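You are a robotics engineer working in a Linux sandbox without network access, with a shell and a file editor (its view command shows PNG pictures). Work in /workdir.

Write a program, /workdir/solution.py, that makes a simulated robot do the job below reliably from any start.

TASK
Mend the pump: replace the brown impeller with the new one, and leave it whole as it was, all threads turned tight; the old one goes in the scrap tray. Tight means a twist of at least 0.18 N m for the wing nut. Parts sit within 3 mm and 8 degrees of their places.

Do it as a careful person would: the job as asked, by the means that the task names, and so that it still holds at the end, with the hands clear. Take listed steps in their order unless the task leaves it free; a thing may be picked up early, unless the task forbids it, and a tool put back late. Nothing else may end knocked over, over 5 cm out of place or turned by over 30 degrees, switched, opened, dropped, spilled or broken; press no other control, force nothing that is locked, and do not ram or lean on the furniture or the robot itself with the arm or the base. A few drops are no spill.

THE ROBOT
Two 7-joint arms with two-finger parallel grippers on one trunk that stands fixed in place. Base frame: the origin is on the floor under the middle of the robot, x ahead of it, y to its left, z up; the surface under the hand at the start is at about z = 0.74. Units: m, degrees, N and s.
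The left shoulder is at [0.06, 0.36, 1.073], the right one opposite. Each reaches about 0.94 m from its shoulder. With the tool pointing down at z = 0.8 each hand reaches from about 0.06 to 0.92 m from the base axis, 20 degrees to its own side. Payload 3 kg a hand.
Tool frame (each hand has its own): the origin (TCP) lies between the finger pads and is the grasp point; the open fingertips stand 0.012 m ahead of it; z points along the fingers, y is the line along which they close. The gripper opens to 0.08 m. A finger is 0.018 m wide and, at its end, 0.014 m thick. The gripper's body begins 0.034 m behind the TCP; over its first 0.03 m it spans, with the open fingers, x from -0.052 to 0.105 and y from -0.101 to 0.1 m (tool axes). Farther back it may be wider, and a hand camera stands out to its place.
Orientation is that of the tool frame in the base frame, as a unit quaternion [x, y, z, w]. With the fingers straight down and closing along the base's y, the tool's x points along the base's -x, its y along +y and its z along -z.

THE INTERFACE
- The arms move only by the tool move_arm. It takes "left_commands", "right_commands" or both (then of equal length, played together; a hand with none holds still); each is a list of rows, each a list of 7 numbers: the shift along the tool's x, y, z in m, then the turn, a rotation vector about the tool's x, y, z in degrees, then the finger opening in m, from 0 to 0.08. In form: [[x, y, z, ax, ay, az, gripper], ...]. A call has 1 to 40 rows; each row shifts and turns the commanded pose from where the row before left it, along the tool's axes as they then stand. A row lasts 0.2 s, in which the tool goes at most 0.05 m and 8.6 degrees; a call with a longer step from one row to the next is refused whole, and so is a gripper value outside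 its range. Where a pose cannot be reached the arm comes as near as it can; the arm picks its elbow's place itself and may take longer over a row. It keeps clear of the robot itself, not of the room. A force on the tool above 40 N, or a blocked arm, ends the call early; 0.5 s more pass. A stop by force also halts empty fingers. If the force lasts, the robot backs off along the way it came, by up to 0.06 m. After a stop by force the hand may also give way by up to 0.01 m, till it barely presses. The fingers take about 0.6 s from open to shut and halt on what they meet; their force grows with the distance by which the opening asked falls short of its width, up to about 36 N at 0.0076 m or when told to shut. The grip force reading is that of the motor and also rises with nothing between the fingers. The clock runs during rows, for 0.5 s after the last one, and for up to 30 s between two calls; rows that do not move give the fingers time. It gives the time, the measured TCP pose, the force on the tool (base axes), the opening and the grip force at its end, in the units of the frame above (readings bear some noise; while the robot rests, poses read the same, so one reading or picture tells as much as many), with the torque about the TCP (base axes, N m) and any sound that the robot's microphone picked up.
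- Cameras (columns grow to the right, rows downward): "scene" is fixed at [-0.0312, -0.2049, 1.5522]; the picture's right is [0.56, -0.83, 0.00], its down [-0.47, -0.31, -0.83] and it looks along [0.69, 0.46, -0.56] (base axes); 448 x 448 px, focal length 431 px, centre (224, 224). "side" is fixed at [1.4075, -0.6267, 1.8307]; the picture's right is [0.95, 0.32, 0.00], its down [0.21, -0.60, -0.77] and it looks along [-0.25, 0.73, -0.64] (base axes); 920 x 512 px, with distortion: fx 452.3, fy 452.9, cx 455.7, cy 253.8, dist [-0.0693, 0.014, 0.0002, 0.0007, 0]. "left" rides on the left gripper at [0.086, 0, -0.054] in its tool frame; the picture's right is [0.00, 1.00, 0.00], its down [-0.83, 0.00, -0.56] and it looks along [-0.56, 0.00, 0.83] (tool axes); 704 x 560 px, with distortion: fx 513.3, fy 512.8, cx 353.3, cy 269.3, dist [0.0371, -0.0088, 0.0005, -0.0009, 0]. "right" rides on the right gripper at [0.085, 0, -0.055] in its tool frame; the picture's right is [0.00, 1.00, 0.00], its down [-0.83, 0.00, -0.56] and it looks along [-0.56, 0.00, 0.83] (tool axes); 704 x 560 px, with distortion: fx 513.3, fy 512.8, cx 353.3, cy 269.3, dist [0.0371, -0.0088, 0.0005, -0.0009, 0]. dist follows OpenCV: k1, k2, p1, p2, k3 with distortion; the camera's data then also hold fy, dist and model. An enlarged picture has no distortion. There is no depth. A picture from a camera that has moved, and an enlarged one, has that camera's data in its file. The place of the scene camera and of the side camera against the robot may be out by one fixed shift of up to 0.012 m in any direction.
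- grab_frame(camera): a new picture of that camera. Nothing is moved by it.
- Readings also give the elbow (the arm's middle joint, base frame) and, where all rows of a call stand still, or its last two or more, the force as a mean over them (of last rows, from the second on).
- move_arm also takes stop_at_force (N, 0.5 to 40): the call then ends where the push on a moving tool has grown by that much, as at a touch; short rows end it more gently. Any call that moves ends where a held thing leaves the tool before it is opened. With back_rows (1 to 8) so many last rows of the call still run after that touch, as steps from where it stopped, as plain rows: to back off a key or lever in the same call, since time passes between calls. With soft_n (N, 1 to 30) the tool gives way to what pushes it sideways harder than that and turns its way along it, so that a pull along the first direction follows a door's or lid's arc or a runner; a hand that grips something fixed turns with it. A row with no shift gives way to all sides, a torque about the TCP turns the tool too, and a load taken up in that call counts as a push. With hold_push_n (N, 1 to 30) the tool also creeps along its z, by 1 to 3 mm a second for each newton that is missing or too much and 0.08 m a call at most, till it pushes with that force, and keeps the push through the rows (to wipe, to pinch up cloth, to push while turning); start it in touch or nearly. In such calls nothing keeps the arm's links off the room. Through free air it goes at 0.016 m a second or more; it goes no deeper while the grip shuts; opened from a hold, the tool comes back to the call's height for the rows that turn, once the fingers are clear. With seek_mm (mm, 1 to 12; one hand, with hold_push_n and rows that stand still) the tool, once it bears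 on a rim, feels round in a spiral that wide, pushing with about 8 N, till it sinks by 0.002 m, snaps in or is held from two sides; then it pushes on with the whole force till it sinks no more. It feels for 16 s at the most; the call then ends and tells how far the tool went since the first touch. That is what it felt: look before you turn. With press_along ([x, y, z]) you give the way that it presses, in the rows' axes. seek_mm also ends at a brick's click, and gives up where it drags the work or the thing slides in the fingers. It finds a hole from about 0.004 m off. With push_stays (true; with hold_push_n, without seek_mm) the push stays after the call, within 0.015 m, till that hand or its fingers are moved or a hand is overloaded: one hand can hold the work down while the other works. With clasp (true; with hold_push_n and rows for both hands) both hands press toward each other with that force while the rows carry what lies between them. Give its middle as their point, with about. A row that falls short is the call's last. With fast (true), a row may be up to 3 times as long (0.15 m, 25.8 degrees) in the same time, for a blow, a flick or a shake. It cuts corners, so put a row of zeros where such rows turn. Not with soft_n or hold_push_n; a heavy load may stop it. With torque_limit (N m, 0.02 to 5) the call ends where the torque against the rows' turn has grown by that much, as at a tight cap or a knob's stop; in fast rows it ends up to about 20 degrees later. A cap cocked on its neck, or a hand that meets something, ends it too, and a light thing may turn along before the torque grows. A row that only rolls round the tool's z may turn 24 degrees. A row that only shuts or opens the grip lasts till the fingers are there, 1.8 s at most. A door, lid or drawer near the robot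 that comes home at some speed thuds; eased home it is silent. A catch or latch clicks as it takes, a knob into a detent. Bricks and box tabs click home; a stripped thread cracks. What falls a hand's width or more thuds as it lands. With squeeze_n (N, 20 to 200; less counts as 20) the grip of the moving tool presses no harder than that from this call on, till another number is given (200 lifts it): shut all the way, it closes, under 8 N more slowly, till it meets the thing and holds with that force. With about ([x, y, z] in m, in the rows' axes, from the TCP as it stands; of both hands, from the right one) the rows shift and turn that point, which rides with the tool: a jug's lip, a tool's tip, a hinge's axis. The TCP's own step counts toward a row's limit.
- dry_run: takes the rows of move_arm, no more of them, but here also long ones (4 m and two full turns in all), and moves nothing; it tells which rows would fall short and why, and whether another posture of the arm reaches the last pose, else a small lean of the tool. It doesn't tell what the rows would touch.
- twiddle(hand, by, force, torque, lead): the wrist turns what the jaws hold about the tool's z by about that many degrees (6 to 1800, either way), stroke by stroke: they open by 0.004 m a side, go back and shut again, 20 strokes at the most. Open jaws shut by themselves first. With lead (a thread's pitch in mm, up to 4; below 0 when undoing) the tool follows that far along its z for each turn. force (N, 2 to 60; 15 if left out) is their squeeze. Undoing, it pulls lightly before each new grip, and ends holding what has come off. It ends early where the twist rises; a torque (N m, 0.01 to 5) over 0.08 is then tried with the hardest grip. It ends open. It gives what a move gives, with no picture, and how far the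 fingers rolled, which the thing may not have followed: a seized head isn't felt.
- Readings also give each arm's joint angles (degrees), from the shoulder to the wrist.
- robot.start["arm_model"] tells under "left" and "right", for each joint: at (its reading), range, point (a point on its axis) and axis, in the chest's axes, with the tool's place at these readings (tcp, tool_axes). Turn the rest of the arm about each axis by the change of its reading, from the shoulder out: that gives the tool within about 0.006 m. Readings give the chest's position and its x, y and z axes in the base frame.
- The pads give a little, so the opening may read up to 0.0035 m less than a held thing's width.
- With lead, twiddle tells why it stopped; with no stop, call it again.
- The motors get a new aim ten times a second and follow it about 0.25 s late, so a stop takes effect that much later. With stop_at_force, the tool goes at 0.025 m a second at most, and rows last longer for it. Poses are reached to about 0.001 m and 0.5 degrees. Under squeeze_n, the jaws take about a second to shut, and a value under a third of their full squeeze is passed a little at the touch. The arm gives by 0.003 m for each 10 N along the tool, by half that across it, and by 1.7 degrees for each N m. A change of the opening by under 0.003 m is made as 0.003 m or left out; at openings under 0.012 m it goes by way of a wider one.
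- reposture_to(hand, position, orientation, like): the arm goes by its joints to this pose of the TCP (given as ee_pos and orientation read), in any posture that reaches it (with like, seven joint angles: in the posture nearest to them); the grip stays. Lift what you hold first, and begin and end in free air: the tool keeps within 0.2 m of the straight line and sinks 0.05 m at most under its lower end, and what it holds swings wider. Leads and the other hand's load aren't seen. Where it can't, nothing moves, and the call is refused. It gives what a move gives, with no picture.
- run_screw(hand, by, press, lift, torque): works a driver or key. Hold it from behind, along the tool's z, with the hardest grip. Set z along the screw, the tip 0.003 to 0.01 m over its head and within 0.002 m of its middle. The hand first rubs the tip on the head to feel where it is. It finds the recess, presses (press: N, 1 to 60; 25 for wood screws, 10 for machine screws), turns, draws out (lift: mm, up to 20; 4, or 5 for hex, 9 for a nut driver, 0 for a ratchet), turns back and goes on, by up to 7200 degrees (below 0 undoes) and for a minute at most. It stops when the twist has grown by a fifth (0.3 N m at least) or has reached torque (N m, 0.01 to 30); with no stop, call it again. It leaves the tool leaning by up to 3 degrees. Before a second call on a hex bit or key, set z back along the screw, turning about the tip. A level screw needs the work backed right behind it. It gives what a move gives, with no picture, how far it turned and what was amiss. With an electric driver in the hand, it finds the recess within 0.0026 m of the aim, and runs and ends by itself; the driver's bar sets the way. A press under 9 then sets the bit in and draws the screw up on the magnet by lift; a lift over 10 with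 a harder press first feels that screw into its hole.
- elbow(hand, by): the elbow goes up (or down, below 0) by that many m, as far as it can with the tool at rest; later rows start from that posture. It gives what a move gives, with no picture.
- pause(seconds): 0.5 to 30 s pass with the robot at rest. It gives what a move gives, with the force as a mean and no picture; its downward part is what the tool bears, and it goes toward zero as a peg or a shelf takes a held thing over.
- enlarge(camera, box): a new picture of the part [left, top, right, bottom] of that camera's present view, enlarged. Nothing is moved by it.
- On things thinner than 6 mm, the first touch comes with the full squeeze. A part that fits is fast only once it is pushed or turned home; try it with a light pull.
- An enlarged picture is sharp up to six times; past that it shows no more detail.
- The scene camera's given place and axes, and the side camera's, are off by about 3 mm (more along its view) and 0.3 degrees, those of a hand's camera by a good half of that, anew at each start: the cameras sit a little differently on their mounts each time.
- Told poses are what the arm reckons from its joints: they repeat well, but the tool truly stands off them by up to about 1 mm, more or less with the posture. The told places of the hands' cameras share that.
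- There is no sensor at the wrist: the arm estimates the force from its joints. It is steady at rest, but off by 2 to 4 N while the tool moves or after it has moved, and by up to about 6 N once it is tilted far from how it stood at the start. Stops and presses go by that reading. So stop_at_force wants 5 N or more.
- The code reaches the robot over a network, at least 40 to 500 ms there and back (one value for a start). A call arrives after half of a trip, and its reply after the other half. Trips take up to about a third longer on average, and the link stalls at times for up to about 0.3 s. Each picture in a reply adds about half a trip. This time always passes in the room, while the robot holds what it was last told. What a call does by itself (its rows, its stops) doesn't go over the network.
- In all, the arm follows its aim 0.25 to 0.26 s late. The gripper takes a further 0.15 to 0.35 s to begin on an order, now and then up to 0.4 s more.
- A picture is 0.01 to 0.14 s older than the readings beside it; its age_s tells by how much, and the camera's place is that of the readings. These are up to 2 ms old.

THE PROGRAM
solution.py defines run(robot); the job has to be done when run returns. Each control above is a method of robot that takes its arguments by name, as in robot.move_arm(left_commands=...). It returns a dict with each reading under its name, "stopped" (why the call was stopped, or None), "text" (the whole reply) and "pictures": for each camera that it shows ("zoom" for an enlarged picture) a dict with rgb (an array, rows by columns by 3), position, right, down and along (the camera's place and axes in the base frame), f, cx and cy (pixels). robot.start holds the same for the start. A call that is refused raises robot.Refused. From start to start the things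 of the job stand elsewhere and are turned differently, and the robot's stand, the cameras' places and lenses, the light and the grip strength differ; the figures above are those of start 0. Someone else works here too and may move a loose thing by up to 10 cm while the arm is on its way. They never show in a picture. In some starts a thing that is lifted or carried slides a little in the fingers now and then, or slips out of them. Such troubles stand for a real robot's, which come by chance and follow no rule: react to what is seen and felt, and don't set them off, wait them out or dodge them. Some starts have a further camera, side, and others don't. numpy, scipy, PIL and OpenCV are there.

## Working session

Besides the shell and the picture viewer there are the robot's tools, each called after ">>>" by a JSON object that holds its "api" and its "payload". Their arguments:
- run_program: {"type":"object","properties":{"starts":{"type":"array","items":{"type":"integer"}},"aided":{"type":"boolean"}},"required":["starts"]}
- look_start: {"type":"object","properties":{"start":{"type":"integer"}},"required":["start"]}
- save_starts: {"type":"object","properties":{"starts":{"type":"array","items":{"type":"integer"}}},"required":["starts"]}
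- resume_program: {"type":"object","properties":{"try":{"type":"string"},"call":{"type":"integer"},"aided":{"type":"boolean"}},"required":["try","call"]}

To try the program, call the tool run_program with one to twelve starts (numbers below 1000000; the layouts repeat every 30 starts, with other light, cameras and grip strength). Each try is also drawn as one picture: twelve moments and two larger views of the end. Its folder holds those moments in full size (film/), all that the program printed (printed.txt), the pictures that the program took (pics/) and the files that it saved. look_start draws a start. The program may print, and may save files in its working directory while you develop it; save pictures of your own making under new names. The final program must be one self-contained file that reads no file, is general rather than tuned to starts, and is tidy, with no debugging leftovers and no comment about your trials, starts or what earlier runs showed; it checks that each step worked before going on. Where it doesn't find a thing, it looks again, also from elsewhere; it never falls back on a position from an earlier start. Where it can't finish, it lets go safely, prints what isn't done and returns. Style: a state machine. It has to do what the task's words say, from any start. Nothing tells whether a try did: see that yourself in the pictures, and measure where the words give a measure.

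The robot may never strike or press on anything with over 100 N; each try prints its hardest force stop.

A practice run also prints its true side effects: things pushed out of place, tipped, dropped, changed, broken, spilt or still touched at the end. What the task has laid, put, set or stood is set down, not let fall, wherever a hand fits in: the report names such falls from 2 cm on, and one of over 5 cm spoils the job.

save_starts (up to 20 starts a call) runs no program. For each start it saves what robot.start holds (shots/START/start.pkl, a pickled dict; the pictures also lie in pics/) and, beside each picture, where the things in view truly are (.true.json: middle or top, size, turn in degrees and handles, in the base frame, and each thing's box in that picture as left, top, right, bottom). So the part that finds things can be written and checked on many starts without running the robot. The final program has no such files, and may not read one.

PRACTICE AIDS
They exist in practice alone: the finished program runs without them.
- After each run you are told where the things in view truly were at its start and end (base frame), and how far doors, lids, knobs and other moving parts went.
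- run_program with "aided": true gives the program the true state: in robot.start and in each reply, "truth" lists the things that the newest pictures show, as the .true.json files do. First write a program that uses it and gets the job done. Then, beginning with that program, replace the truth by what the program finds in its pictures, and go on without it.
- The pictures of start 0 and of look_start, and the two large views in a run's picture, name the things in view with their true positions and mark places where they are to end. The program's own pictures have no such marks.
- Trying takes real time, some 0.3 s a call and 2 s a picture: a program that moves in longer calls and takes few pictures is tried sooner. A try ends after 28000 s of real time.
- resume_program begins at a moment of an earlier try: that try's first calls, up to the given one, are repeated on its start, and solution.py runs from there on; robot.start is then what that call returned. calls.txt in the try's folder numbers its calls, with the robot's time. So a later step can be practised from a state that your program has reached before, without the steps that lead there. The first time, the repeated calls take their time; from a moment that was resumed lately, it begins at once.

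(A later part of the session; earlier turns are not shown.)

View /workdir/runs/042_start16/film.png

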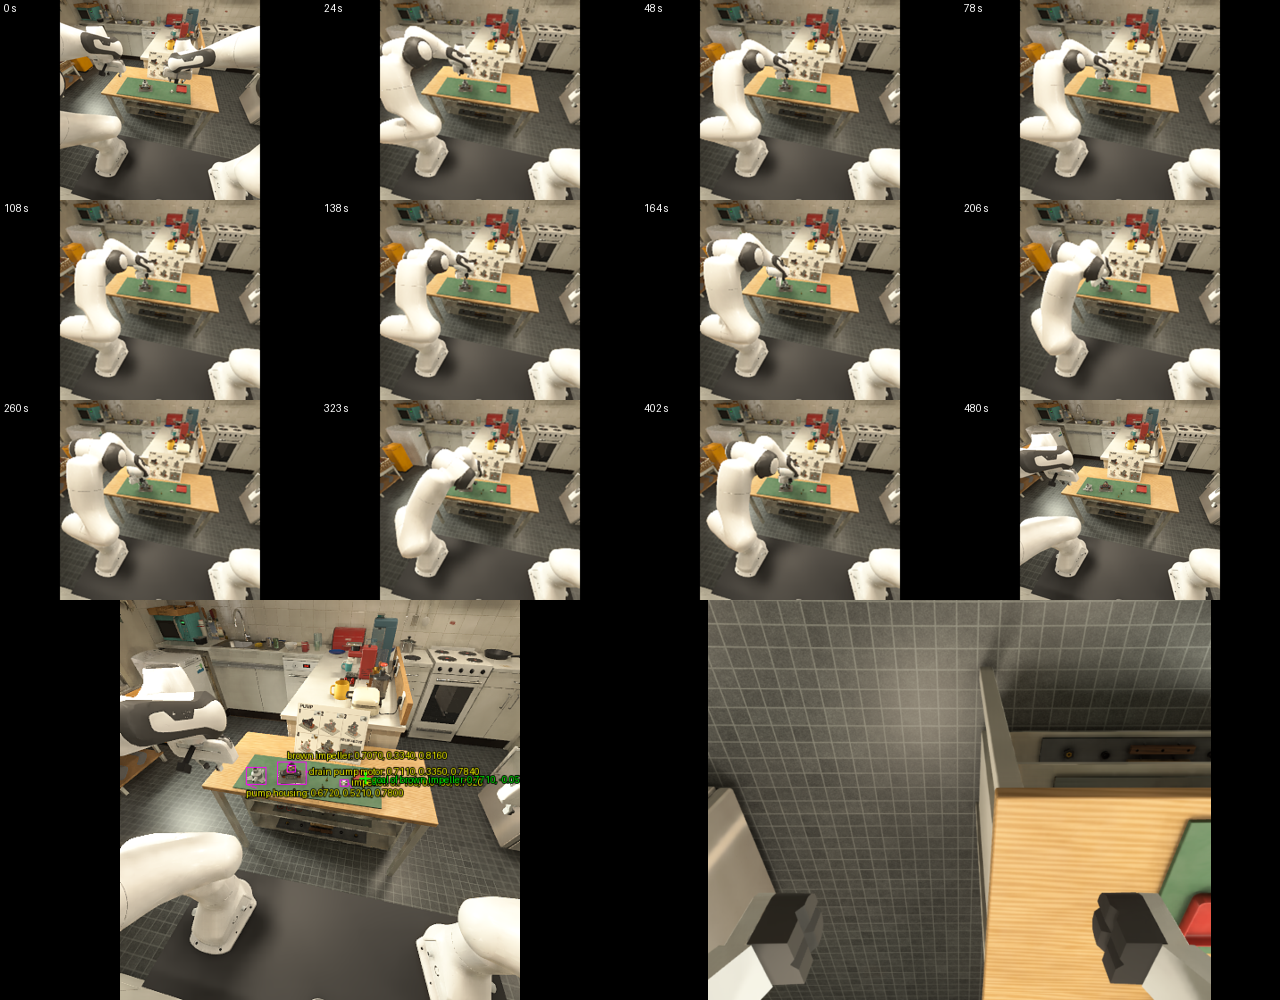

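```bash
cd /workdir && sed -n 1,133p src/g_job.py
```

```text
# ---------------------------------------------------------------- the steps of the job

SLOT = 0.011           # an opening that drops over the nut's wings
SLOT_PLAY = 22         # degrees that the fingers turn before they take the wings along
SLOT_HEIGHT = 0.028    # the hand's height above the nut's foot for that
OVER_WINGS = 0.038     # the height at which the fingertips pass over the wings
ASTRIDE_STUD = 0.014   # the opening of the hand that holds the motor down
HOLD_LEAN, PULL_LEAN = 40, 30
HOLD_FORCE, PRESS_FORCE, MOTOR_WEIGHT = 26, 30, 11.5    # N
TIGHT = 0.18           # N m


class Fitter(Worker):
    """Takes the pump's parts off and puts them on."""

    # -- the pump as a whole

    def spare_at_studs(self, arm, frame=None):
        frame = self.bench.motor.pose if frame is None else frame
        return min(arm.spare_reach(frame @ pose(stud + (0, 0, NUT_SEAT + 0.025))) for stud in STUDS)

    def carry_pump(self, goal):
        """Carries the closed pump by the housing's neck, just clear of the board."""
        arm, bench = self.arm, self.bench
        self.grasp(arm, bench.housing, [raised(goal, HOUSING_SEAT)])
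        start, held = bench.motor.pose, inverse(arm.pose) @ bench.motor.pose
        arm.rise(0.010, 0.002).rest(2).swing(start[:3, 3], wrap(heading(goal) - heading(start)), 2)
        if arm.line(pose((*gap(goal, start)[:2], 0)) @ arm.aim, 0.004).rest(2).run():
            arm.rise(-0.010, 0.002).rest(2).run()
        placed = arm.pose @ held
        bench.put_motor(upright(*placed[:2, 3], BOARD_Z, heading(placed)))
        arm.jaws(bench.housing.opening).rest(1).line(raised(arm.aim, 0.07), 0.02).rest().run()
        self.sight_pump(self.look(arm))

    def carry_away_from(self, part):
        """Moves the closed pump off a small part that lies too near it, if there is room."""
        bench = self.bench
        obstacles = bench.obstacles(bench.motor, part, *bench.seated())
        for veer in (0, 35, -35, 70, -70):
            step = turn('z', bearing(bench.motor.middle - part.middle) + veer) @ (0.05, 0, 0)
            goal = pose(step) @ bench.motor.pose
            in_the_way = (abs(carry(inverse(goal), obstacles)[:, :2]) < (0.085, 0.07)).all(1).any()
            on_board = bench.board_outline(-0.06)[cell_of(goal[:3, 3])]
            if on_board and not in_the_way and self.spare_at_studs(self.arm, goal) > 0.015:
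                return self.carry_pump(goal)

    def side_yaw(self, part, roll=0):
        """A yaw of the hand over the part's seat from which the camera sees the whole pump."""
        seat = self.bench.seat(part)[:3, 3]
        middle = self.arm.middle_yaw(seat) + roll
        if part not in self.bench.nuts:
            return middle
        return middle + wrap(bearing(seat - self.bench.motor.pose[:3, 3]) + 90 - middle, 180)

    def sight_seated(self, part):
        """Measures a part on the pump, after a setback from another side. Returns its height over its seat."""
        arm, bench = self.arm, self.bench
        part.place = 'pump'
        arm.opening = SLOT if part.shape is NUT else part.opening
        yaw = self.side_yaw(part, (0, 55, -55)[self.setbacks % 3])
        self.travel(arm, upright(*bench.seat(part)[:3, 3], yaw) @ pose((0, 0, part.grip_height + 0.06)))
        view = self.look(arm)
        self.sight_pump(view)
        seat = bench.seat(part)
        if part.is_small:
            view = arm.look(carry(raised(seat, 0.003), part.shape.middle), 1.4 * part.shape.radius)
        if part.shape is NUT:
            poses = [frame for lift in (0, 3, 6) for frame in part.turned(raised(seat, lift * MM), 20)]
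            sigma = spread(0.12, 4, 1.5, 15)
        else:
            poses, sigma = [raised(seat, lift * MM) for lift in (0, 4, 8, 12)], spread(0.3, 4, 2, 3)
        others = bench.others(part, *[] if part.is_small else [bench.old, bench.new])
        guess = best_fit(view, part.shape, poses, sigma, (((3, 2), 4), ((2, 1, 0.6), 1)), others)
        shown('seated ' + part.name, view, guess); note('  on seat', where(inverse(seat) @ guess.pose))  # dev
        if guess.score < (0.7 if part.shape is NUT else 0.55):
            part.place = 'lost'
            raise Trouble(f'the {part.name} is not seen on the pump')
        part.pose = upright(*seat[:2, 3], guess.pose[2, 3], heading(guess.pose))
        return self.lift_of(part)

    def lift_of(self, part):
        return part.pose[2, 3] - self.bench.seat(part)[2, 3]

    def find_again(self, part):
        """Looks for a lost part: a small one on its seat if it was last there, else all about."""
        bench = self.bench
        if part.is_small and np.linalg.norm(gap(part.pose, bench.seat(part))[:2]) < 0.012:
            with suppress(Trouble):
                self.sight_seated(part)
                return
        self.search(part)

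    # -- bringing parts to the pump

    def bring(self, part, goals=()):
        """Gets the part into the working hand, straight and fit for one of the goals."""
        arm = self.arm
        for attempt in range(8):
            if part.place == 'lost':
                self.search(part)
            movers = [mover for mover in self.arms if self.grasp_for(mover, part) is not None]
            if self.grasp_for(arm, part, goals=goals) is not None:
                self.pick(arm, part, goals)
                if self.sight_load(arm) and lean(part.grip) < 3.5:
                    return
                self.put_aside(arm)
            elif movers:
                self.pick(movers[0], part)
                self.put_aside(movers[0], arm)
            else:
                self.tidy_up(part, here=attempt > 0 or self.setbacks % 3 != 2)
        raise Trouble(f'no good grip on the {part.name}')

    def sight_stud(self, view, nut):
        """Corrects the pump's place by a close picture of one stud."""
        bench = self.bench
        foot = raised(bench.seat(nut), -NUT_SEAT)
        stud = Guess(STUD, foot, spread(0.3, 0.1, 0.02, 0.02))
        fit([stud], [view], (1, 0.6, 0.4), bench.others(bench.motor))
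        shown('stud', view, stud)  # dev
        if stud.score > 0.5:
            bench.put_motor(pose(gap(stud.pose, foot)[:3]) @ bench.motor.pose)

    def slip_over(self, part, yaw, depth):
        """Lets the held part down its studs or shaft by `depth`, turned by `yaw` from its seat.

        Returns how far it fell short of that.
        """
        arm, bench = self.arm, self.bench

        def entry():
```

```bash
cd /workdir && sed -n 254,700p src/g_job.py
```

```text
        self.travel(arm, raised(frame @ inverse(old.grip), 0.05))
        share = colour_share(self.look(arm), Guess(TRAY, tray.pose, None), tray.colour, self.bench.others(tray))
        note('tray share', round(share, 2))  # dev
        if share > 0.5:
            self.set_down(arm, frame)

    def scrap(self):
        """Sees to it that the brown impeller lies in the tray."""
        old, tray = self.bench.old, self.bench.tray
        for _ in range(10):
            holder = next((arm for arm in self.arms if arm.load is old), None)
            if holder:
                self.lay_in_tray(holder)
            elif old.place == 'lost':
                self.search(old)
            elif old.place == 'tray':
                view = self.look_down_on(self.nearer_arm(tray.middle), tray.middle, 0.16)
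                if self.sight(view, tray) and self.sight(view, old) and old.place == 'tray':
                    return
            elif able := [arm for arm in self.arms if self.grasp_for(arm, old) is not None]:
                self.pick(max(able, key=lambda arm: min(arm.spare_reach(pose(tray.middle)), 0.03)), old)
            else:
                self.tidy_up(old)
        raise Trouble('the brown impeller is not in the tray')

    # -- wing nuts

    def in_line_with(self, nut, way):
        """The hand's pose on the wings that leaves most room for turning `way` (+1 undoes), and that room."""
        middle = self.arm.middle_yaw(nut.pose[:3, 3])
        roll = wrap(heading(nut.pose) - middle + 55 * way, 180) - 55 * way
        return upright(*nut.pose[:3, 3], middle + roll), 90 * way - roll

    def straddle(self, nut, way, height):
        """Drops the open fingers over the wings, `height` above the nut's foot. Returns the room for turning."""
        arm = self.arm
        for _ in range(4):
            hand, _ = self.in_line_with(nut, way)
            arm.line(raised(arm.aim, max(0.0, hand[2, 3] + OVER_WINGS - arm.aim[2, 3])))
            arm.roll(arm.roll_of(hand) - arm.roll_of(arm.aim)).line(raised(hand, OVER_WINGS))
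            arm.go(arm.aim)
            view = self.look(arm)
            self.sight_pump(view)
            guess = Guess(NUT, nut.pose, spread(0.15, 0.5, 0.5, 12))
            fit([guess], [view], (2.5, 1.5, 0.8), self.bench.others(nut))
            note('wings s%.2f n%d off' % (guess.score, guess.support), (gap(nut.pose, hand)[:2] * 1000).round(1), 'yaw %.1f dz %.2f lift %.1f' % (wrap(heading(guess.pose) - heading(nut.pose)), (guess.pose[2, 3] - nut.pose[2, 3]) * 1000, self.lift_of(nut) * 1000), 'err', (gap(arm.pose, arm.aim)[:3] * 1000).round(1))  # dev
            if guess.score < 0.65 and guess.support > 40 * guess.score:
                self.sight_seated(nut)
                continue
            if guess.support > 30:
                nut.pose = upright(*nut.pose[:2, 3], guess.pose[2, 3], heading(guess.pose))
            aimed, (hand, stroke) = hand, self.in_line_with(nut, way)
            if distance(hand, aimed) < 0.003 and abs(wrap(heading(hand) - heading(aimed))) < 20:
                if height < SLOT_HEIGHT:
                    arm.settle(raised(hand, OVER_WINGS))
                else:
                    arm.line(raised(hand, OVER_WINGS))
                if arm.lower(OVER_WINGS - height, 0.005) < 0.003:
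                    return stroke
                arm.rise(0.01)
                self.sight_seated(nut)
        raise Trouble(f'the fingers do not drop over the wings of {nut.name}')

    def turned_by(self, nut, degrees):
        """Follows the nut along its thread."""
        lift = self.lift_of(nut)
        rise = np.clip(lift + THREAD_PITCH * degrees / 360, 0, THREAD_LENGTH) - lift
        nut.pose = nut.pose @ upright(0, 0, rise, degrees)

    def grip_wings(self, nut, way):
        """Shuts the fingers on the wings. Returns the degrees of the stroke that they can make."""
        arm = self.arm
        stroke = self.straddle(nut, way, nut.grip_height)
        arm.jaws(0).rest(1).run()
        if not nut.fits_jaws(arm.width):
            raise Trouble(f'the fingers missed the wings of {nut.name}')
        return stroke

    def spin(self, nut, way):
        """Gives the easy-running nut about half a turn, with the fingers a little open."""
        stroke = self.straddle(nut, way, SLOT_HEIGHT)
        self.turned_by(nut, stroke)
        if not self.arm.roll(stroke + way * SLOT_PLAY).run(torque_limit=0.45):
            note('spin stopped')  # dev
            self.arm.roll(-way * SLOT_PLAY).rise(OVER_WINGS - SLOT_HEIGHT)
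            self.sight_seated(nut)

    def unscrew(self, nut):
        """Runs the nut off its thread and lifts it from the stud."""
        arm = self.arm
        if self.sight_seated(nut) < THREAD_PITCH:
            self.grip_wings(nut, 1)
            self.turned_by(nut, 30)
            arm.swing(nut.pose[:3, 3], 30, pace=5).rest(1).jaws(SLOT).rest(1).run()
        for _ in range(24):
            at_the_end = self.lift_of(nut) > THREAD_LENGTH - 0.35 * MM
            self.spin(nut, 1)
            if at_the_end:
                self.grip_wings(nut, 0)
                nut.grip = inverse(arm.pose) @ nut.pose
                if self.comes_off(nut):
                    return
                arm.jaws(SLOT).rest(1).run()
        raise Trouble(f'{nut.name} does not come off')

    def comes_off(self, nut):
        """Lifts the gripped nut off its thread if a light pull shows it free."""
        arm = self.arm
        start, rest = arm.aim, arm.pose
        for height in (0.003, 0.007):
            arm.line(raised(start, height), 0.002).rest(2).run()
            note('nut pull', round((arm.pose[2, 3] - rest[2, 3]) * 1000, 1), arm.force)  # dev
            if arm.pose[2, 3] - rest[2, 3] < height - 1.4 * MM or not nut.fits_jaws(arm.width):
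                arm.line(start, 0.002).rest(1).run(stop_at_force=GUARD_FORCE)
                return False
        self.take(arm, nut)
        return True

    def start_nut(self, nut):
        """Sets the nut on its stud and gives it its first turn."""
        arm = self.arm
        self.bring(nut)
        yaw = self.side_yaw(nut, 55) + heading(nut.grip) - heading(self.bench.seat(nut))
        if self.slip_over(nut, yaw, STUD_TOP - NUT_SEAT - THREAD_LENGTH) > 2 * MM:
            raise Trouble(f'{nut.name} does not go down to its thread')
        arm.load, nut.place = None, 'pump'
        stroke = -140 - arm.roll_of(arm.aim)
        self.turned_by(nut, stroke)
        arm.swing(carry(arm.aim, nut.grip[:3, 3] * (1, 0, 1)), stroke).rest(1).run(torque_limit=0.35)
        note('nut started', round(stroke), round(((arm.pose @ nut.grip)[2, 3] - self.bench.seat(nut)[2, 3]) * 1000, 1), arm.force, arm.torque)  # dev
        arm.jaws(SLOT).rest(1).run()

    def screw_down(self, nut):
        """Presses and turns the nut till it is seen to run on its thread, then spins it to near its seat."""
        arm = self.arm
        for _ in range(7):
            if self.sight_seated(nut) < THREAD_LENGTH - 0.7 * MM:
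                break
            stroke = self.grip_wings(nut, -1)
            self.turned_by(nut, stroke)
            arm.rise(-1.2 * MM).roll(stroke, 15).rest(1).run(torque_limit=0.35)
            arm.jaws(SLOT).rest(1).run()
        else:
            raise Trouble(f'{nut.name} does not take its thread')
        for _ in range(16):
            if self.lift_of(nut) < 1.4 * THREAD_PITCH:
                return
            self.spin(nut, -1)
        raise Trouble(f'{nut.name} does not run down its thread')

    def measure_twist(self):
        """Turns the gripped nut a little on and lets go. Returns by how much that eases the wrist's torque."""
        arm, readings = self.arm, []
        for degrees, opening in ((-3, 0), (-1.5, 0), (0, SLOT), (0, SLOT)):
            arm.roll(degrees).jaws(opening).rest().run()
            readings.append(arm.torque)
        note('twist', readings)  # dev
        return np.mean(readings[:2]) - np.mean(readings[2:])

    def tighten(self, nut):
        """Turns the nut till its twist twice measures well over tight, or is enough to turn the whole pump."""
        arm, motor, twists = self.arm, self.bench.motor, [0.0]
        for _ in range(16):
            yaw = heading(motor.pose)
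            stroke = self.grip_wings(nut, -1)
            if wrap(heading(motor.pose) - yaw) < -3:
                note('pump turned', round(wrap(heading(motor.pose) - yaw), 1))  # dev
                arm.jaws(SLOT).rest(1).run()
                return
            before = arm.roll_of(arm.pose)
            arm.roll(stroke if twists[-1] < 0.8 * TIGHT else -2, pace=6).rest(1).run(torque_limit=0.2)
            twists.append(self.measure_twist())
            self.turned_by(nut, arm.roll_of(arm.pose) - before)
            note('stroke', round(arm.roll_of(arm.pose) - before), 'twist %.2f' % twists[-1], 'yaw %.1f' % heading(inverse(motor.pose) @ nut.pose))  # dev
            if min(twists[-2:]) > 1.5 * TIGHT:
                return
        raise Trouble(f'{nut.name} does not get tight')


# ---------------------------------------------------------------- the state machine

AIMS = {
    'survey': 'find the pump, the new impeller and the scrap tray',
    'calibrate': 'measure the pump',
    'draw_pump_near': 'bring the pump within reach',
    'take_off_nuts': 'take off the wing nuts',
    'take_off_housing': 'take off the housing',
    'pull_old_impeller': 'pull off the brown impeller',
    'scrap_old_impeller': 'lay the brown impeller in the scrap tray',
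    'fit_new_impeller': 'set the new impeller on the shaft',
    'press_new_impeller': 'press the new impeller home',
    'fit_housing': 'put the housing back',
    'put_on_nuts': 'put the wing nuts back and turn them tight',
    'put_pump_back': 'put the pump back in its place',
    'inspect': 'check the finished pump',
}
MOST_SETBACKS, MOST_STATES = 5, 90


class Repair(Fitter):
    """Each state is a method that checks its own work and returns the name of the next state."""

    def __init__(self, robot):
        super().__init__(robot)
        self.errors = (Trouble, robot.Refused, ValueError, cv2.error)
        self.tight = set(self.bench.nuts)
        self.task = 'survey'

    def work(self, state='survey'):
        for _ in range(MOST_STATES):
            if state == 'done' or self.setbacks > MOST_SETBACKS:
                break
            entered(self, state)  # dev
            self.task = state if state in AIMS else self.task
            try:
                finished, state = state, getattr(self, state)()
                self.setbacks = self.setbacks if finished == 'recover' else 0
            except self.errors as trouble:
                print(f'{state}: {trouble}')
                self.setbacks, state = self.setbacks + 1, 'recover'
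        self.stand_clear()
        if state == 'done':
            print('The pump is mended.')
        else:
            tasks = list(AIMS)
            print('Not done: ' + '; '.join(AIMS[task] for task in tasks[tasks.index(self.task):]) + '.')

    def back_off(self, arm):
        """Opens an empty hand and lifts the hand clear of the work."""
        arm.queue, arm.aim = [], arm.pose
        if arm.aim[2, 3] < self.safe_height(arm):
            if not arm.load:
                arm.jaws(min(max(arm.opening, arm.width + 0.008), 0.08)).rest(2)
            arm.line(raised(arm.aim, self.safe_height(arm) - arm.aim[2, 3]), 0.015).rest(2).run()
            arm.aim = arm.pose

    def stand_clear(self):
        """Sets down what the hands still hold and parks them."""
        for arm in self.arms:
            with suppress(*self.errors):
                self.back_off(arm)
                if arm.load:
                    self.put_aside(arm)
            with suppress(*self.errors):
                if arm.load:
                    arm.touch_down(raised(arm.aim, TABLE_Z - arm.aim[2, 3]), 0)
                    self.let_go(arm, arm.load.opening, arm.pose @ arm.load.grip)
        for arm in self.arms:
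            with suppress(*self.errors):
                self.park(arm)

    # -- states

    def recover(self):
        """Empties and lifts the hands and looks for what was lost, before the task is tried again."""
        for arm in reversed(self.arms):
            self.back_off(arm)
        for arm in self.arms:
            if arm.load:
                self.put_aside(arm)
        for part in self.bench.parts:
            if part.place == 'lost' and part.pose is not None:
                with suppress(Trouble):
                    self.find_again(part)
        return self.task

    def survey(self):
        bench, best = self.bench, {}
        wanted = (bench.motor, bench.tray, bench.new)
        for count, (_, view) in enumerate(self.search_views(None)):
            for part in wanted:
                guess = self.spot(view, part)
                if guess and guess.support > best.get(part, 0):
                    best[part] = guess.support
                    self.found(part, guess.pose)
            if count >= 1 and len(best) == len(wanted):
                self.arm = max(self.arms, key=self.spare_at_studs)
                return 'calibrate'
        raise Trouble('not found: ' + ', '.join(part.name for part in wanted if part not in best))

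    def calibrate(self):
        self.calibrate_camera(self.arm, self.bench.motor, PUMP)
        self.home = self.bench.motor.pose
        return 'draw_pump_near'

    def draw_pump_near(self):
        arm, motor = self.arm, self.bench.motor
        if self.spare_at_studs(arm) < 0.02:
            inward = np.r_[unit(arm.shoulder[:2] - motor.pose[:2, 3]), 0]
            self.carry_pump(pose(inward * (0.028 - self.spare_at_studs(arm))) @ motor.pose)
            if self.spare_at_studs(arm) < 0.015:
                raise Trouble('the pump is still too far away')
        return 'take_off_nuts'

    def take_off_nuts(self):
        if self.tight and self.spare_at_studs(self.arm) < 0.01:
            return 'draw_pump_near'
        for nut in self.bench.nuts:
            if nut.place == 'pump' or nut in self.tight:
                self.unscrew(nut)
                self.tight.discard(nut)
                self.arm.rise(0.012, 0.004).run()
                self.put_aside(self.arm)
                return 'take_off_nuts'
        return 'take_off_housing'

    def take_off_housing(self):
        arm, bench, housing = self.arm, self.bench, self.bench.housing
        for nut in bench.nuts:
            if nut.place == 'bench' and nut.pose[2, 3] > BOARD_Z + 0.03:
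                self.bring(nut)
                self.put_aside(arm)
        if housing.place == 'pump':
            self.grasp(arm, housing)
            start, idle = arm.pose, arm.force[2]
            self.take(arm, housing)
            free = arm.rise(0.036, 0.004).rest(2).run(stop_at_force=GUARD_FORCE)
            if not free or idle - arm.force[2] > 0.75 * MOTOR_WEIGHT:
                arm.line(start, 0.004).rest(1).run()
                self.leave_on_pump(housing)
                raise Trouble('the housing sticks')
            self.put_aside(arm)
        elif housing.place == 'lost' or bench.from_pump(housing) < 0.16:
            self.bring(housing)
            self.put_aside(arm)
        return 'pull_old_impeller'

    def pull_old_impeller(self):
        if self.bench.old.place == 'pump':
            self.pull_off(self.bench.old)
        return 'scrap_old_impeller'

    def scrap_old_impeller(self):
        if self.bench.old.place == 'pump':
            return 'pull_old_impeller'
        self.scrap()
        return 'fit_new_impeller'

    def fit_new_impeller(self):
        arm, new = self.arm, self.bench.new
        if new.place != 'pump':
            seats = {yaw: self.bench.seat(new) @ upright(0, 0, 0, yaw) for yaw in (0, 90, 180, 270)}
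            self.bring(new, list(seats.values()))
            yaw = min(seats, key=lambda yaw: abs(arm.roll_of(seats[yaw] @ inverse(new.grip)) + arm.middle_roll))
            if self.slip_over(new, yaw, 0.009) > 0.005:
                raise Trouble('the new impeller does not go onto the shaft')
            self.leave_on_pump(new)
        return 'press_new_impeller'

    def press_new_impeller(self):
        new = self.bench.new
        if new.place != 'pump':
            return 'fit_new_impeller'
        self.sight_seated(new)
        self.press_home(new)
        if self.sight_seated(new) > 1.5 * MM:
            raise Trouble('the new impeller is not home')
        return 'fit_housing'

    def fit_housing(self):
        housing = self.bench.housing
        if housing.place != 'pump':
            self.bring(housing, [self.bench.seat(housing)])
            if self.slip_over(housing, 0, STUD_TOP - HOUSING_SEAT) > 2.5 * MM:
                raise Trouble('the housing does not go down the studs')
            self.leave_on_pump(housing)
        if self.sight_seated(housing) > 2 * MM:
            housing.place = 'bench'
            raise Trouble('the housing does not sit on its seal')
        return 'put_on_nuts'

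    def put_on_nuts(self):
        loose = [nut for nut in self.bench.nuts if nut not in self.tight]
        if not loose:
            return 'put_pump_back'
        awkward = [nut for nut in loose if nut.place == 'bench' and self.grasp_for(self.arm, nut) is None]
        nut = min(loose, key=lambda nut: (nut.place == 'lost', nut in awkward))
        if nut in awkward and self.tight and self.setbacks % 2:
            self.carry_away_from(nut)
        if nut.place != 'pump':
            self.start_nut(nut)
        self.screw_down(nut)
        self.tighten(nut)
        if self.sight_seated(nut) > THREAD_PITCH:
            raise Trouble(f'{nut.name} is not down on the housing')
        self.tight.add(nut)
        return 'put_on_nuts'

    def put_pump_back(self):
        def astray(shift, degrees):
            away = gap(self.bench.motor.pose, self.home)
            return np.linalg.norm(away[:2]) > shift or abs(away[5]) > np.radians(degrees)

        if astray(0.0025, 4):
            self.carry_pump(self.home)
            if astray(0.008, 7):
                raise Trouble('the pump is not back in its place')
        return 'inspect'

    def inspect(self):
        self.scrap()
        self.sight_pump(self.look_down_on(self.arm, self.bench.motor.middle, 0.16))
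        return 'done'


def run(robot):
    Repair(robot).work()
```

```bash
cd /workdir && cat src/d_arm.py; head -40 runs/042_start16/log.txt
```

```text
# ---------------------------------------------------------------- the arms
# Poses of a hand have z up the fingers, y along their closing and the camera on the side of -x:
# a hand that points straight down has an upright pose.

TOOL_AXES = pose(rotation=np.diag([-1.0, 1.0, -1.0]))
WRIST_BACK, WRIST_ASIDE, WRIST_RADIUS, ARM_SPAN = 0.2071, 0.088, 0.085, 0.7194
WRIST_APART, FINGERS_APART = 0.27, 0.18    # from the parked arm
ROLL_RANGE = 148       # degrees that the wrist may roll to either side of its middle
ROW_SHIFT, ROW_TURN, ROW_ROLL = 0.045, 8.0, 23.0
GUARD_FORCE = 12
PLAIN_POSTURE = [0, 0, 0, 120, 0, 60, 0]


class Trouble(Exception):
    """A step didn't work; the state that raised it may be tried again."""


class Arm:
    """Queues rows for one arm and keeps track of the pose that it was last told."""

    def __init__(self, robot, side):
        self.robot, self.side, self.reading = robot, side, robot.start
        model = robot.start['arm_model'][side]
        self.shoulder = np.add(robot.start['chest position'], model['point'][0])
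        self.middle_roll = float(np.mean(model['range'][6]) * np.sign(self.pose[:3, 2] @ model['axis'][6]))
        self.lens = robot.start['pictures'][side]
        self.mount = inverse(self.pose) @ camera_pose(self.lens)
        self.correction, self.calibrated, self.tint = np.eye(4), False, np.array([-0.26, -0.27])
        self.aim, self.opening, self.queue = self.pose, min(self.width, 0.08), []
        self.load, self.least_width = None, 0.0

    @property
    def pose(self):
        rotation = Rotation.from_quat(self.reading[self.side + '_orientation']).as_matrix()
        return pose(self.reading[self.side + '_ee_pos'], rotation) @ TOOL_AXES

    @property
    def width(self):
        return self.reading[self.side + '_width']

    @property
    def force(self):
        return np.array(self.reading[self.side + '_contact_force'])

    @property
    def torque(self):
        return self.reading[self.side + '_wrist_torque'][2]

    @property
    def twist(self):
        """How far the upper arm is turned about itself, in degrees."""
        return abs(self.reading[self.side + '_joint angles'][2])

    @property
    def parking(self):
        return upright(0.36, 1.3 * self.shoulder[1], self.shoulder[2] + 0.007)

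    def middle_yaw(self, position):
        """The hand's yaw at this place with the wrist in the middle of its range."""
        return bearing(np.subtract(position[:2], self.shoulder[:2])) + self.middle_roll

    def roll_of(self, hand):
        return wrap(heading(hand) - self.middle_yaw(hand[:3, 3]))

    def wrist(self, hand):
        """Where the forearm ends."""
        shoulder = carry(inverse(hand), self.shoulder)
        return carry(hand, np.r_[unit(shoulder[:2]) * WRIST_ASIDE, WRIST_BACK])

    def spare_reach(self, hand):
        """How much farther the arm could stretch, and go towards the other arm's parking place."""
        wrist, other = self.wrist(hand), self.parking[:2, 3] * (1, -1)
        return float(min(ARM_SPAN - np.linalg.norm(wrist - self.shoulder),
                         np.linalg.norm(wrist[:2] - other) - WRIST_APART,
                         np.linalg.norm(hand[:2, 3] - other) - FINGERS_APART))

    def reaches(self, hand, spare=0.012):
        return self.spare_reach(hand) >= spare and abs(self.roll_of(hand)) <= ROLL_RANGE

    def within_reach(self, hand):
        """The pose, drawn towards the shoulder as far as it has to be."""
        inward = np.r_[unit(self.shoulder[:2] - hand[:2, 3]), 0] * 0.005
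        while self.spare_reach(hand) < 0.015:
            hand = pose(inward) @ hand
        return hand

    def row(self, hand):
        step = gap(TOOL_AXES @ inverse(self.aim) @ hand @ TOOL_AXES, np.eye(4))
        self.queue.append([*np.round(step[:3], 7).tolist(), *np.round(np.degrees(step[3:]), 5).tolist(),
                           float(self.opening)])
        self.aim = hand

    def line(self, goal, pace=ROW_SHIFT):
        start, step = self.aim, gap(goal, self.aim)
        rows = max(np.linalg.norm(step[:3]) / pace, np.degrees(np.linalg.norm(step[3:])) / ROW_TURN)
        count = int(np.ceil(rows - 1e-4))
        for index in range(count):
            self.row(nudged(start, step * (index + 1) / count))
        return self

    def roll(self, degrees, pace=ROW_ROLL):
        count = max(1, int(np.ceil(abs(degrees) / pace)))
        for _ in range(count):
            self.row(self.aim @ upright(0, 0, 0, degrees / count))
        return self

    def swing(self, pivot, degrees, pace=ROW_TURN):
        """Turns about the vertical through `pivot`."""
        count = max(1, int(np.ceil(abs(degrees) / pace)))
        for _ in range(count):
            self.row(pose(pivot) @ upright(0, 0, 0, degrees / count) @ pose(-pivot) @ self.aim)
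        return self

    def move(self, goal, pace=ROW_SHIFT):
        """A straight line on which the wrist turns the way that its range allows."""
        yaw, goal_yaw = (self.middle_yaw(hand[:3, 3]) + self.roll_of(hand) for hand in (self.aim, goal))
        on_the_way = min(90.0, ROW_TURN * distance(goal, self.aim) / pace)
        extra = goal_yaw - yaw - np.clip(goal_yaw - yaw, -on_the_way, on_the_way)
        if abs(extra) > ROW_TURN:
            self.line(nudged(self.aim, gap(goal @ upright(0, 0, 0, -extra), self.aim) / 2), pace).roll(extra)
        return self.line(goal, pace)

    def rise(self, height, pace=ROW_SHIFT):
        return self.line(self.aim @ pose((0, 0, height)), pace)

    def jaws(self, opening):
        self.opening = opening
        return self.rest(1)

    def rest(self, count=3):
        for _ in range(count):
            self.row(self.aim)
        return self

    def run(self, **limits):
        """Plays the queued rows. True if nothing stopped them."""
        rows, self.queue = self.queue, []
        for first in range(0, len(rows), 40):
            self.reading = self.robot.move_arm(**{self.side + '_commands': rows[first:first + 40]}, **limits)
            if self.reading['stopped']:
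                note('stop', self.side, self.reading['stopped'][:110], self.force, where(self.pose))  # dev
                self.aim = self.pose
                if self.load:
                    self.rest(2)
                    rows, self.queue = self.queue, []
                    self.reading = self.robot.move_arm(**{self.side + '_commands': rows})
                self.check_load()
                return False
        self.check_load()
        return True

    def check_load(self):
        if self.load and self.width < self.least_width:
            part, self.load = self.load, None
            part.place, part.pose = 'lost', self.pose @ part.grip
            raise Trouble(f'the {part.name} slipped out of the fingers')

    def can_go(self, goal):
        """Asks, without moving, whether the arm gets to the goal from where it stands."""
        start = self.aim
        rows, self.queue, self.aim = self.move(goal).queue[:40], [], start
        text = self.robot.dry_run(**{self.side + '_commands': rows})['text']
        note('dry', where(goal), text[:200])  # dev
        return 'would fall short: row' not in text

    def route(self, goal, height):
        """Queues the way to the goal; a long way leads over the level `height`."""
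        if height and np.linalg.norm((goal - self.aim)[:2, 3]) > 0.012:
            if self.aim[2, 3] < height:
                self.line(raised(self.aim, height - self.aim[2, 3])).rest(1)
            self.move(raised(goal, max(0.0, height - goal[2, 3]))).rest(1)
        return self.move(goal)

    def go(self, goal, height=None):
        """Goes through free air to the goal and makes sure that it got there."""
        for _ in range(3):
            if not self.route(goal, height).rest().run() and 'left the tool' not in self.reading['stopped']:
                raise Trouble(f'the {self.side} arm was stopped on its way')
            miss = gap(goal, self.pose)
            if np.linalg.norm(miss[:3]) < 0.002 and np.linalg.norm(miss[3:]) < np.radians(2):
                return
            note('short', self.side, miss.round(4), where(goal), self.reading[self.side + '_joint angles'], [l for l in self.reading['text'].split('\n') if 'short' in l])  # dev
            self.aim = self.pose
        raise Trouble(f'the {self.side} arm cannot get to its place')

    def lift_elbow(self):
        before = self.reading[self.side + '_joint angles'], self.pose  # dev
        with suppress(self.robot.Refused):
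            self.reading = self.robot.elbow(hand=self.side, by=0.3)
        note('elbow', self.side, before[0], self.reading[self.side + '_joint angles'], (gap(self.pose, before[1])[:3] * 1000).round(1))  # dev

    def unwind(self):
        """Takes a plain posture at the place where the shoulder can turn with the hand at rest."""
        place = upright(*self.shoulder + (0.52, 0, 0))
        self.go(place, self.aim[2, 3])
        self.lift_elbow()
        orientation = Rotation.from_matrix((place @ TOOL_AXES)[:3, :3]).as_quat()
        with suppress(self.robot.Refused):
            self.reading = self.robot.reposture_to(hand=self.side, position=place[:3, 3].tolist(),
                                                   orientation=orientation.tolist(), like=PLAIN_POSTURE)
        note('unwind', self.side, self.reading[self.side + '_joint angles'], where(self.pose))  # dev

    def travel(self, goal, height):
        """Goes to the goal by way of the level `height`. An elbow that has wandered is brought back first."""
        if self.twist > 35 and np.linalg.norm((goal - self.aim)[:2, 3]) > 0.012:
            if self.aim[2, 3] < height:
                self.go(raised(self.aim, height - self.aim[2, 3]))
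            self.lift_elbow()
            if self.twist > 80:
                self.unwind()
        self.go(goal, height)

    def settle(self, goal):
        """Takes out what the joints' friction leaves of the way to the goal."""
        for _ in range(3):
            miss = gap(goal, self.pose)
            if np.linalg.norm(miss[:2]) < 0.3 * MM and abs(miss[2]) < 0.5 * MM and abs(miss[3:]).max() < 0.008:
                break
            miss[3:] *= abs(miss[3:]) > 0.006
            self.line(nudged(self.aim, miss)).rest(2).run()
        note('settle', (gap(goal, self.pose)[:3] * 1000).round(1), np.degrees(gap(goal, self.pose)[3:]).round(1))  # dev

    def lower(self, depth, pace=0.005, guard=GUARD_FORCE):
        """Goes gently down the fingers' line. Returns how far it fell short of the depth."""
        start = self.pose
        self.rise(-depth, pace).rest(2).run(stop_at_force=guard)
        return depth + (inverse(start) @ self.pose)[2, 3]

    def touch_down(self, goal, beyond, pace=0.005):
        """Goes gently to a little under the goal, or till it touches. Returns its height over the goal."""
        self.line(raised(goal, -beyond), pace).rest(2).run(stop_at_force=GUARD_FORCE)
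        return self.pose[2, 3] - goal[2, 3]

    def feel_in(self):
        """Feels round on what the held part bears on, till the part sinks."""
        self.rest().run(hold_push_n=8, seek_mm=4)
        self.aim = self.pose

    def bear_down(self, force):
        """Presses straight down and keeps the push till this hand is moved again."""
        down = -(self.aim @ TOOL_AXES)[2, :3]
        return self.rest(12).run(hold_push_n=force, press_along=down.tolist(), push_stays=True)

    def look(self, at=None, radius=0.0):
        """A picture of the hand's camera, enlarged round the point `at` if there is one."""
        if at is None:
            picture = self.robot.grab_frame(camera=self.side)['pictures'][self.side]
            tint = board_tint(picture['rgb'])
            self.tint = self.tint if tint is None else tint
        else:
            camera = Camera(self.lens, self.pose @ self.mount, self.correction)
            share = np.clip(radius * camera.focal[0] / camera.local(at)[2] * 2 / camera.size[1], 1 / 6, 1)
            half = camera.size * share / 2
            middle = np.clip(camera.project(at), half, camera.size - half)
            corners = np.round(np.r_[middle - half, middle + half]).astype(int).tolist()
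            picture = self.robot.enlarge(camera=self.side, box=corners)['pictures']['zoom']
        hand = camera_pose(picture) @ inverse(self.mount)
        margin = (0.8 if self.calibrated else 3) * MM
        fingers = [(FINGER, hand @ upright(0, 0, 0, side) @ pose((0, self.width / 2, 0)) @ TOOL_AXES, margin)
                   for side in (0, 180)]
        return View(picture, self.correction, hand, fingers, self.tint)
    0 #0 ===== survey
    6 #3 spot motor (706.3 335.6 752.6) y-78.3 t0.1 s0.68 o0.84 n417 v1
    6 #3 spot scrap tray (778.2 -58.1 746.1) y91.2 t0.3 s0.65 o0.86 n82 v1
    6 #3 spot new impeller (716.6 45.2 749.7) y91.3 t0.4 s0.67 o0.83 n130 v1
   10 #5 spot motor (704.2 332.6 752.7) y-78.0 t0.2 s0.64 o0.51 n297 v2
   10 #5 spot scrap tray (773.8 -54.3 748.2) y1.0 t0.4 s0.58 o0.89 n64 v2
   10 #5 spot new impeller (714.0 45.0 750.2) y1.8 t0.3 s0.79 o0.85 n142 v2
   10 #5 ===== calibrate
   12 #6 elbow left [-3.2, -10.6, 46.0, 110.6, 7.9, 76.9, 40.6] [-3.3, -10.6, 46.0, 110.6, 7.9, 76.9, 40.5] [0. 0. 0.]
   22 #14 calibrate (707.8 334.7 750.0) y-78.3 t0.1 s0.76 o0.00 n1495 v6
   22 #14 mount left (0.1 1.4 -1.2) y-0.1 t0.4 [ 0.34 -0.13 -0.07]
   22 #14 ===== draw_pump_near
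   22 #14 ===== take_off_nuts
   24 #15 elbow left [-51.8, 50.3, 66.3, 101.2, -51.1, 64.6, -150.7] [-20.6, 28.6, 25.4, 104.2, -15.2, 50.5, -170.6] [0.1 0.1 0.3]
   27 #17 pump (707.7 334.1 750.0) y-78.4 t0.2 s0.85 o0.00 n342 v7
   27 #18 seated wing nut 1 (760.7 345.1 806.9) y-78.4 t0.3 s0.92 o0.00 n139 v8
   27 #18   on seat (-0.0 0.1 0.0) y-0.0 t0.3
   30 #20 pump (707.7 334.1 749.8) y-78.3 t0.2 s0.87 o0.00 n225 v9
   30 #20 wings s0.85 n130 off [-0.   0.2] yaw 0.0 dz 0.06 lift 0.0 err [-0.3 -0.3 -0.3]
   34 #23 settle [ 0.4 -0.2 -0.7] [0.2 0.  0. ]
   41 #28 pump (707.6 334.2 749.9) y-78.3 t0.2 s0.89 o0.00 n223 v10
   41 #28 wings s0.84 n128 off [0. 0.] yaw -0.2 dz -0.02 lift 0.2 err [-0.6 -1.2  0.1]
   48 #32 pump (707.4 334.2 750.1) y-78.4 t0.1 s0.81 o0.00 n334 v11
   48 #32 wings s0.80 n130 off [-0.3 -0.1] yaw 8.7 dz -0.16 lift 0.4 err [-0.1 -0.4  0. ]
   56 #36 pump (707.2 334.8 750.0) y-78.4 t0.1 s0.80 o0.00 n332 v12
   56 #36 wings s0.81 n133 off [-0.2  0.5] yaw 5.4 dz -0.01 lift 0.7 err [-0.4 -1.3  0. ]
   64 #40 pump (707.4 334.5 750.1) y-78.4 t0.1 s0.80 o0.00 n333 v13
   64 #40 wings s0.81 n134 off [ 0.2 -0.2] yaw 0.8 dz -0.06 lift 1.2 err [-0.6 -1.  -0.6]
   71 #44 pump (707.7 334.5 750.1) y-78.4 t0.2 s0.79 o0.00 n329 v14
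   71 #44 wings s0.78 n128 off [ 0.3 -0.1] yaw 4.9 dz 0.10 lift 1.7 err [-0.8 -0.6  0. ]
   78 #48 pump (707.5 334.2 749.9) y-78.4 t0.1 s0.79 o0.00 n327 v15
   78 #48 wings s0.78 n129 off [-0.2 -0.2] yaw 4.8 dz 0.06 lift 2.2 err [-0.4 -0.5 -0.1]
   86 #52 pump (707.6 334.2 749.9) y-78.4 t0.1 s0.80 o0.00 n331 v16
   86 #52 wings s0.80 n132 off [ 0.1 -0. ] yaw 3.6 dz -0.05 lift 2.8 err [-0.6 -0.7 -0.2]
   93 #56 pump (707.6 334.3 750.0) y-78.4 t0.2 s0.79 o0.00 n329 v17
   93 #56 wings s0.78 n129 off [-0.   0.1] yaw 3.2 dz -0.02 lift 3.2 err [-0.7 -1.  -0.4]
  101 #60 pump (707.4 334.1 749.9) y-78.4 t0.2 s0.79 o0.00 n330 v18
  101 #60 wings s0.78 n128 off [-0.2 -0.2] yaw 5.3 dz 0.03 lift 3.7 err [-0.7 -0.8 -0.1]
  108 #64 pump (707.4 334.1 749.8) y-78.5 t0.2 s0.79 o0.00 n328 v19
  108 #64 wings s0.79 n129 off [ 0. -0.] yaw 5.3 dz 0.03 lift 4.2 err [-0.4 -1.3  0. ]
```

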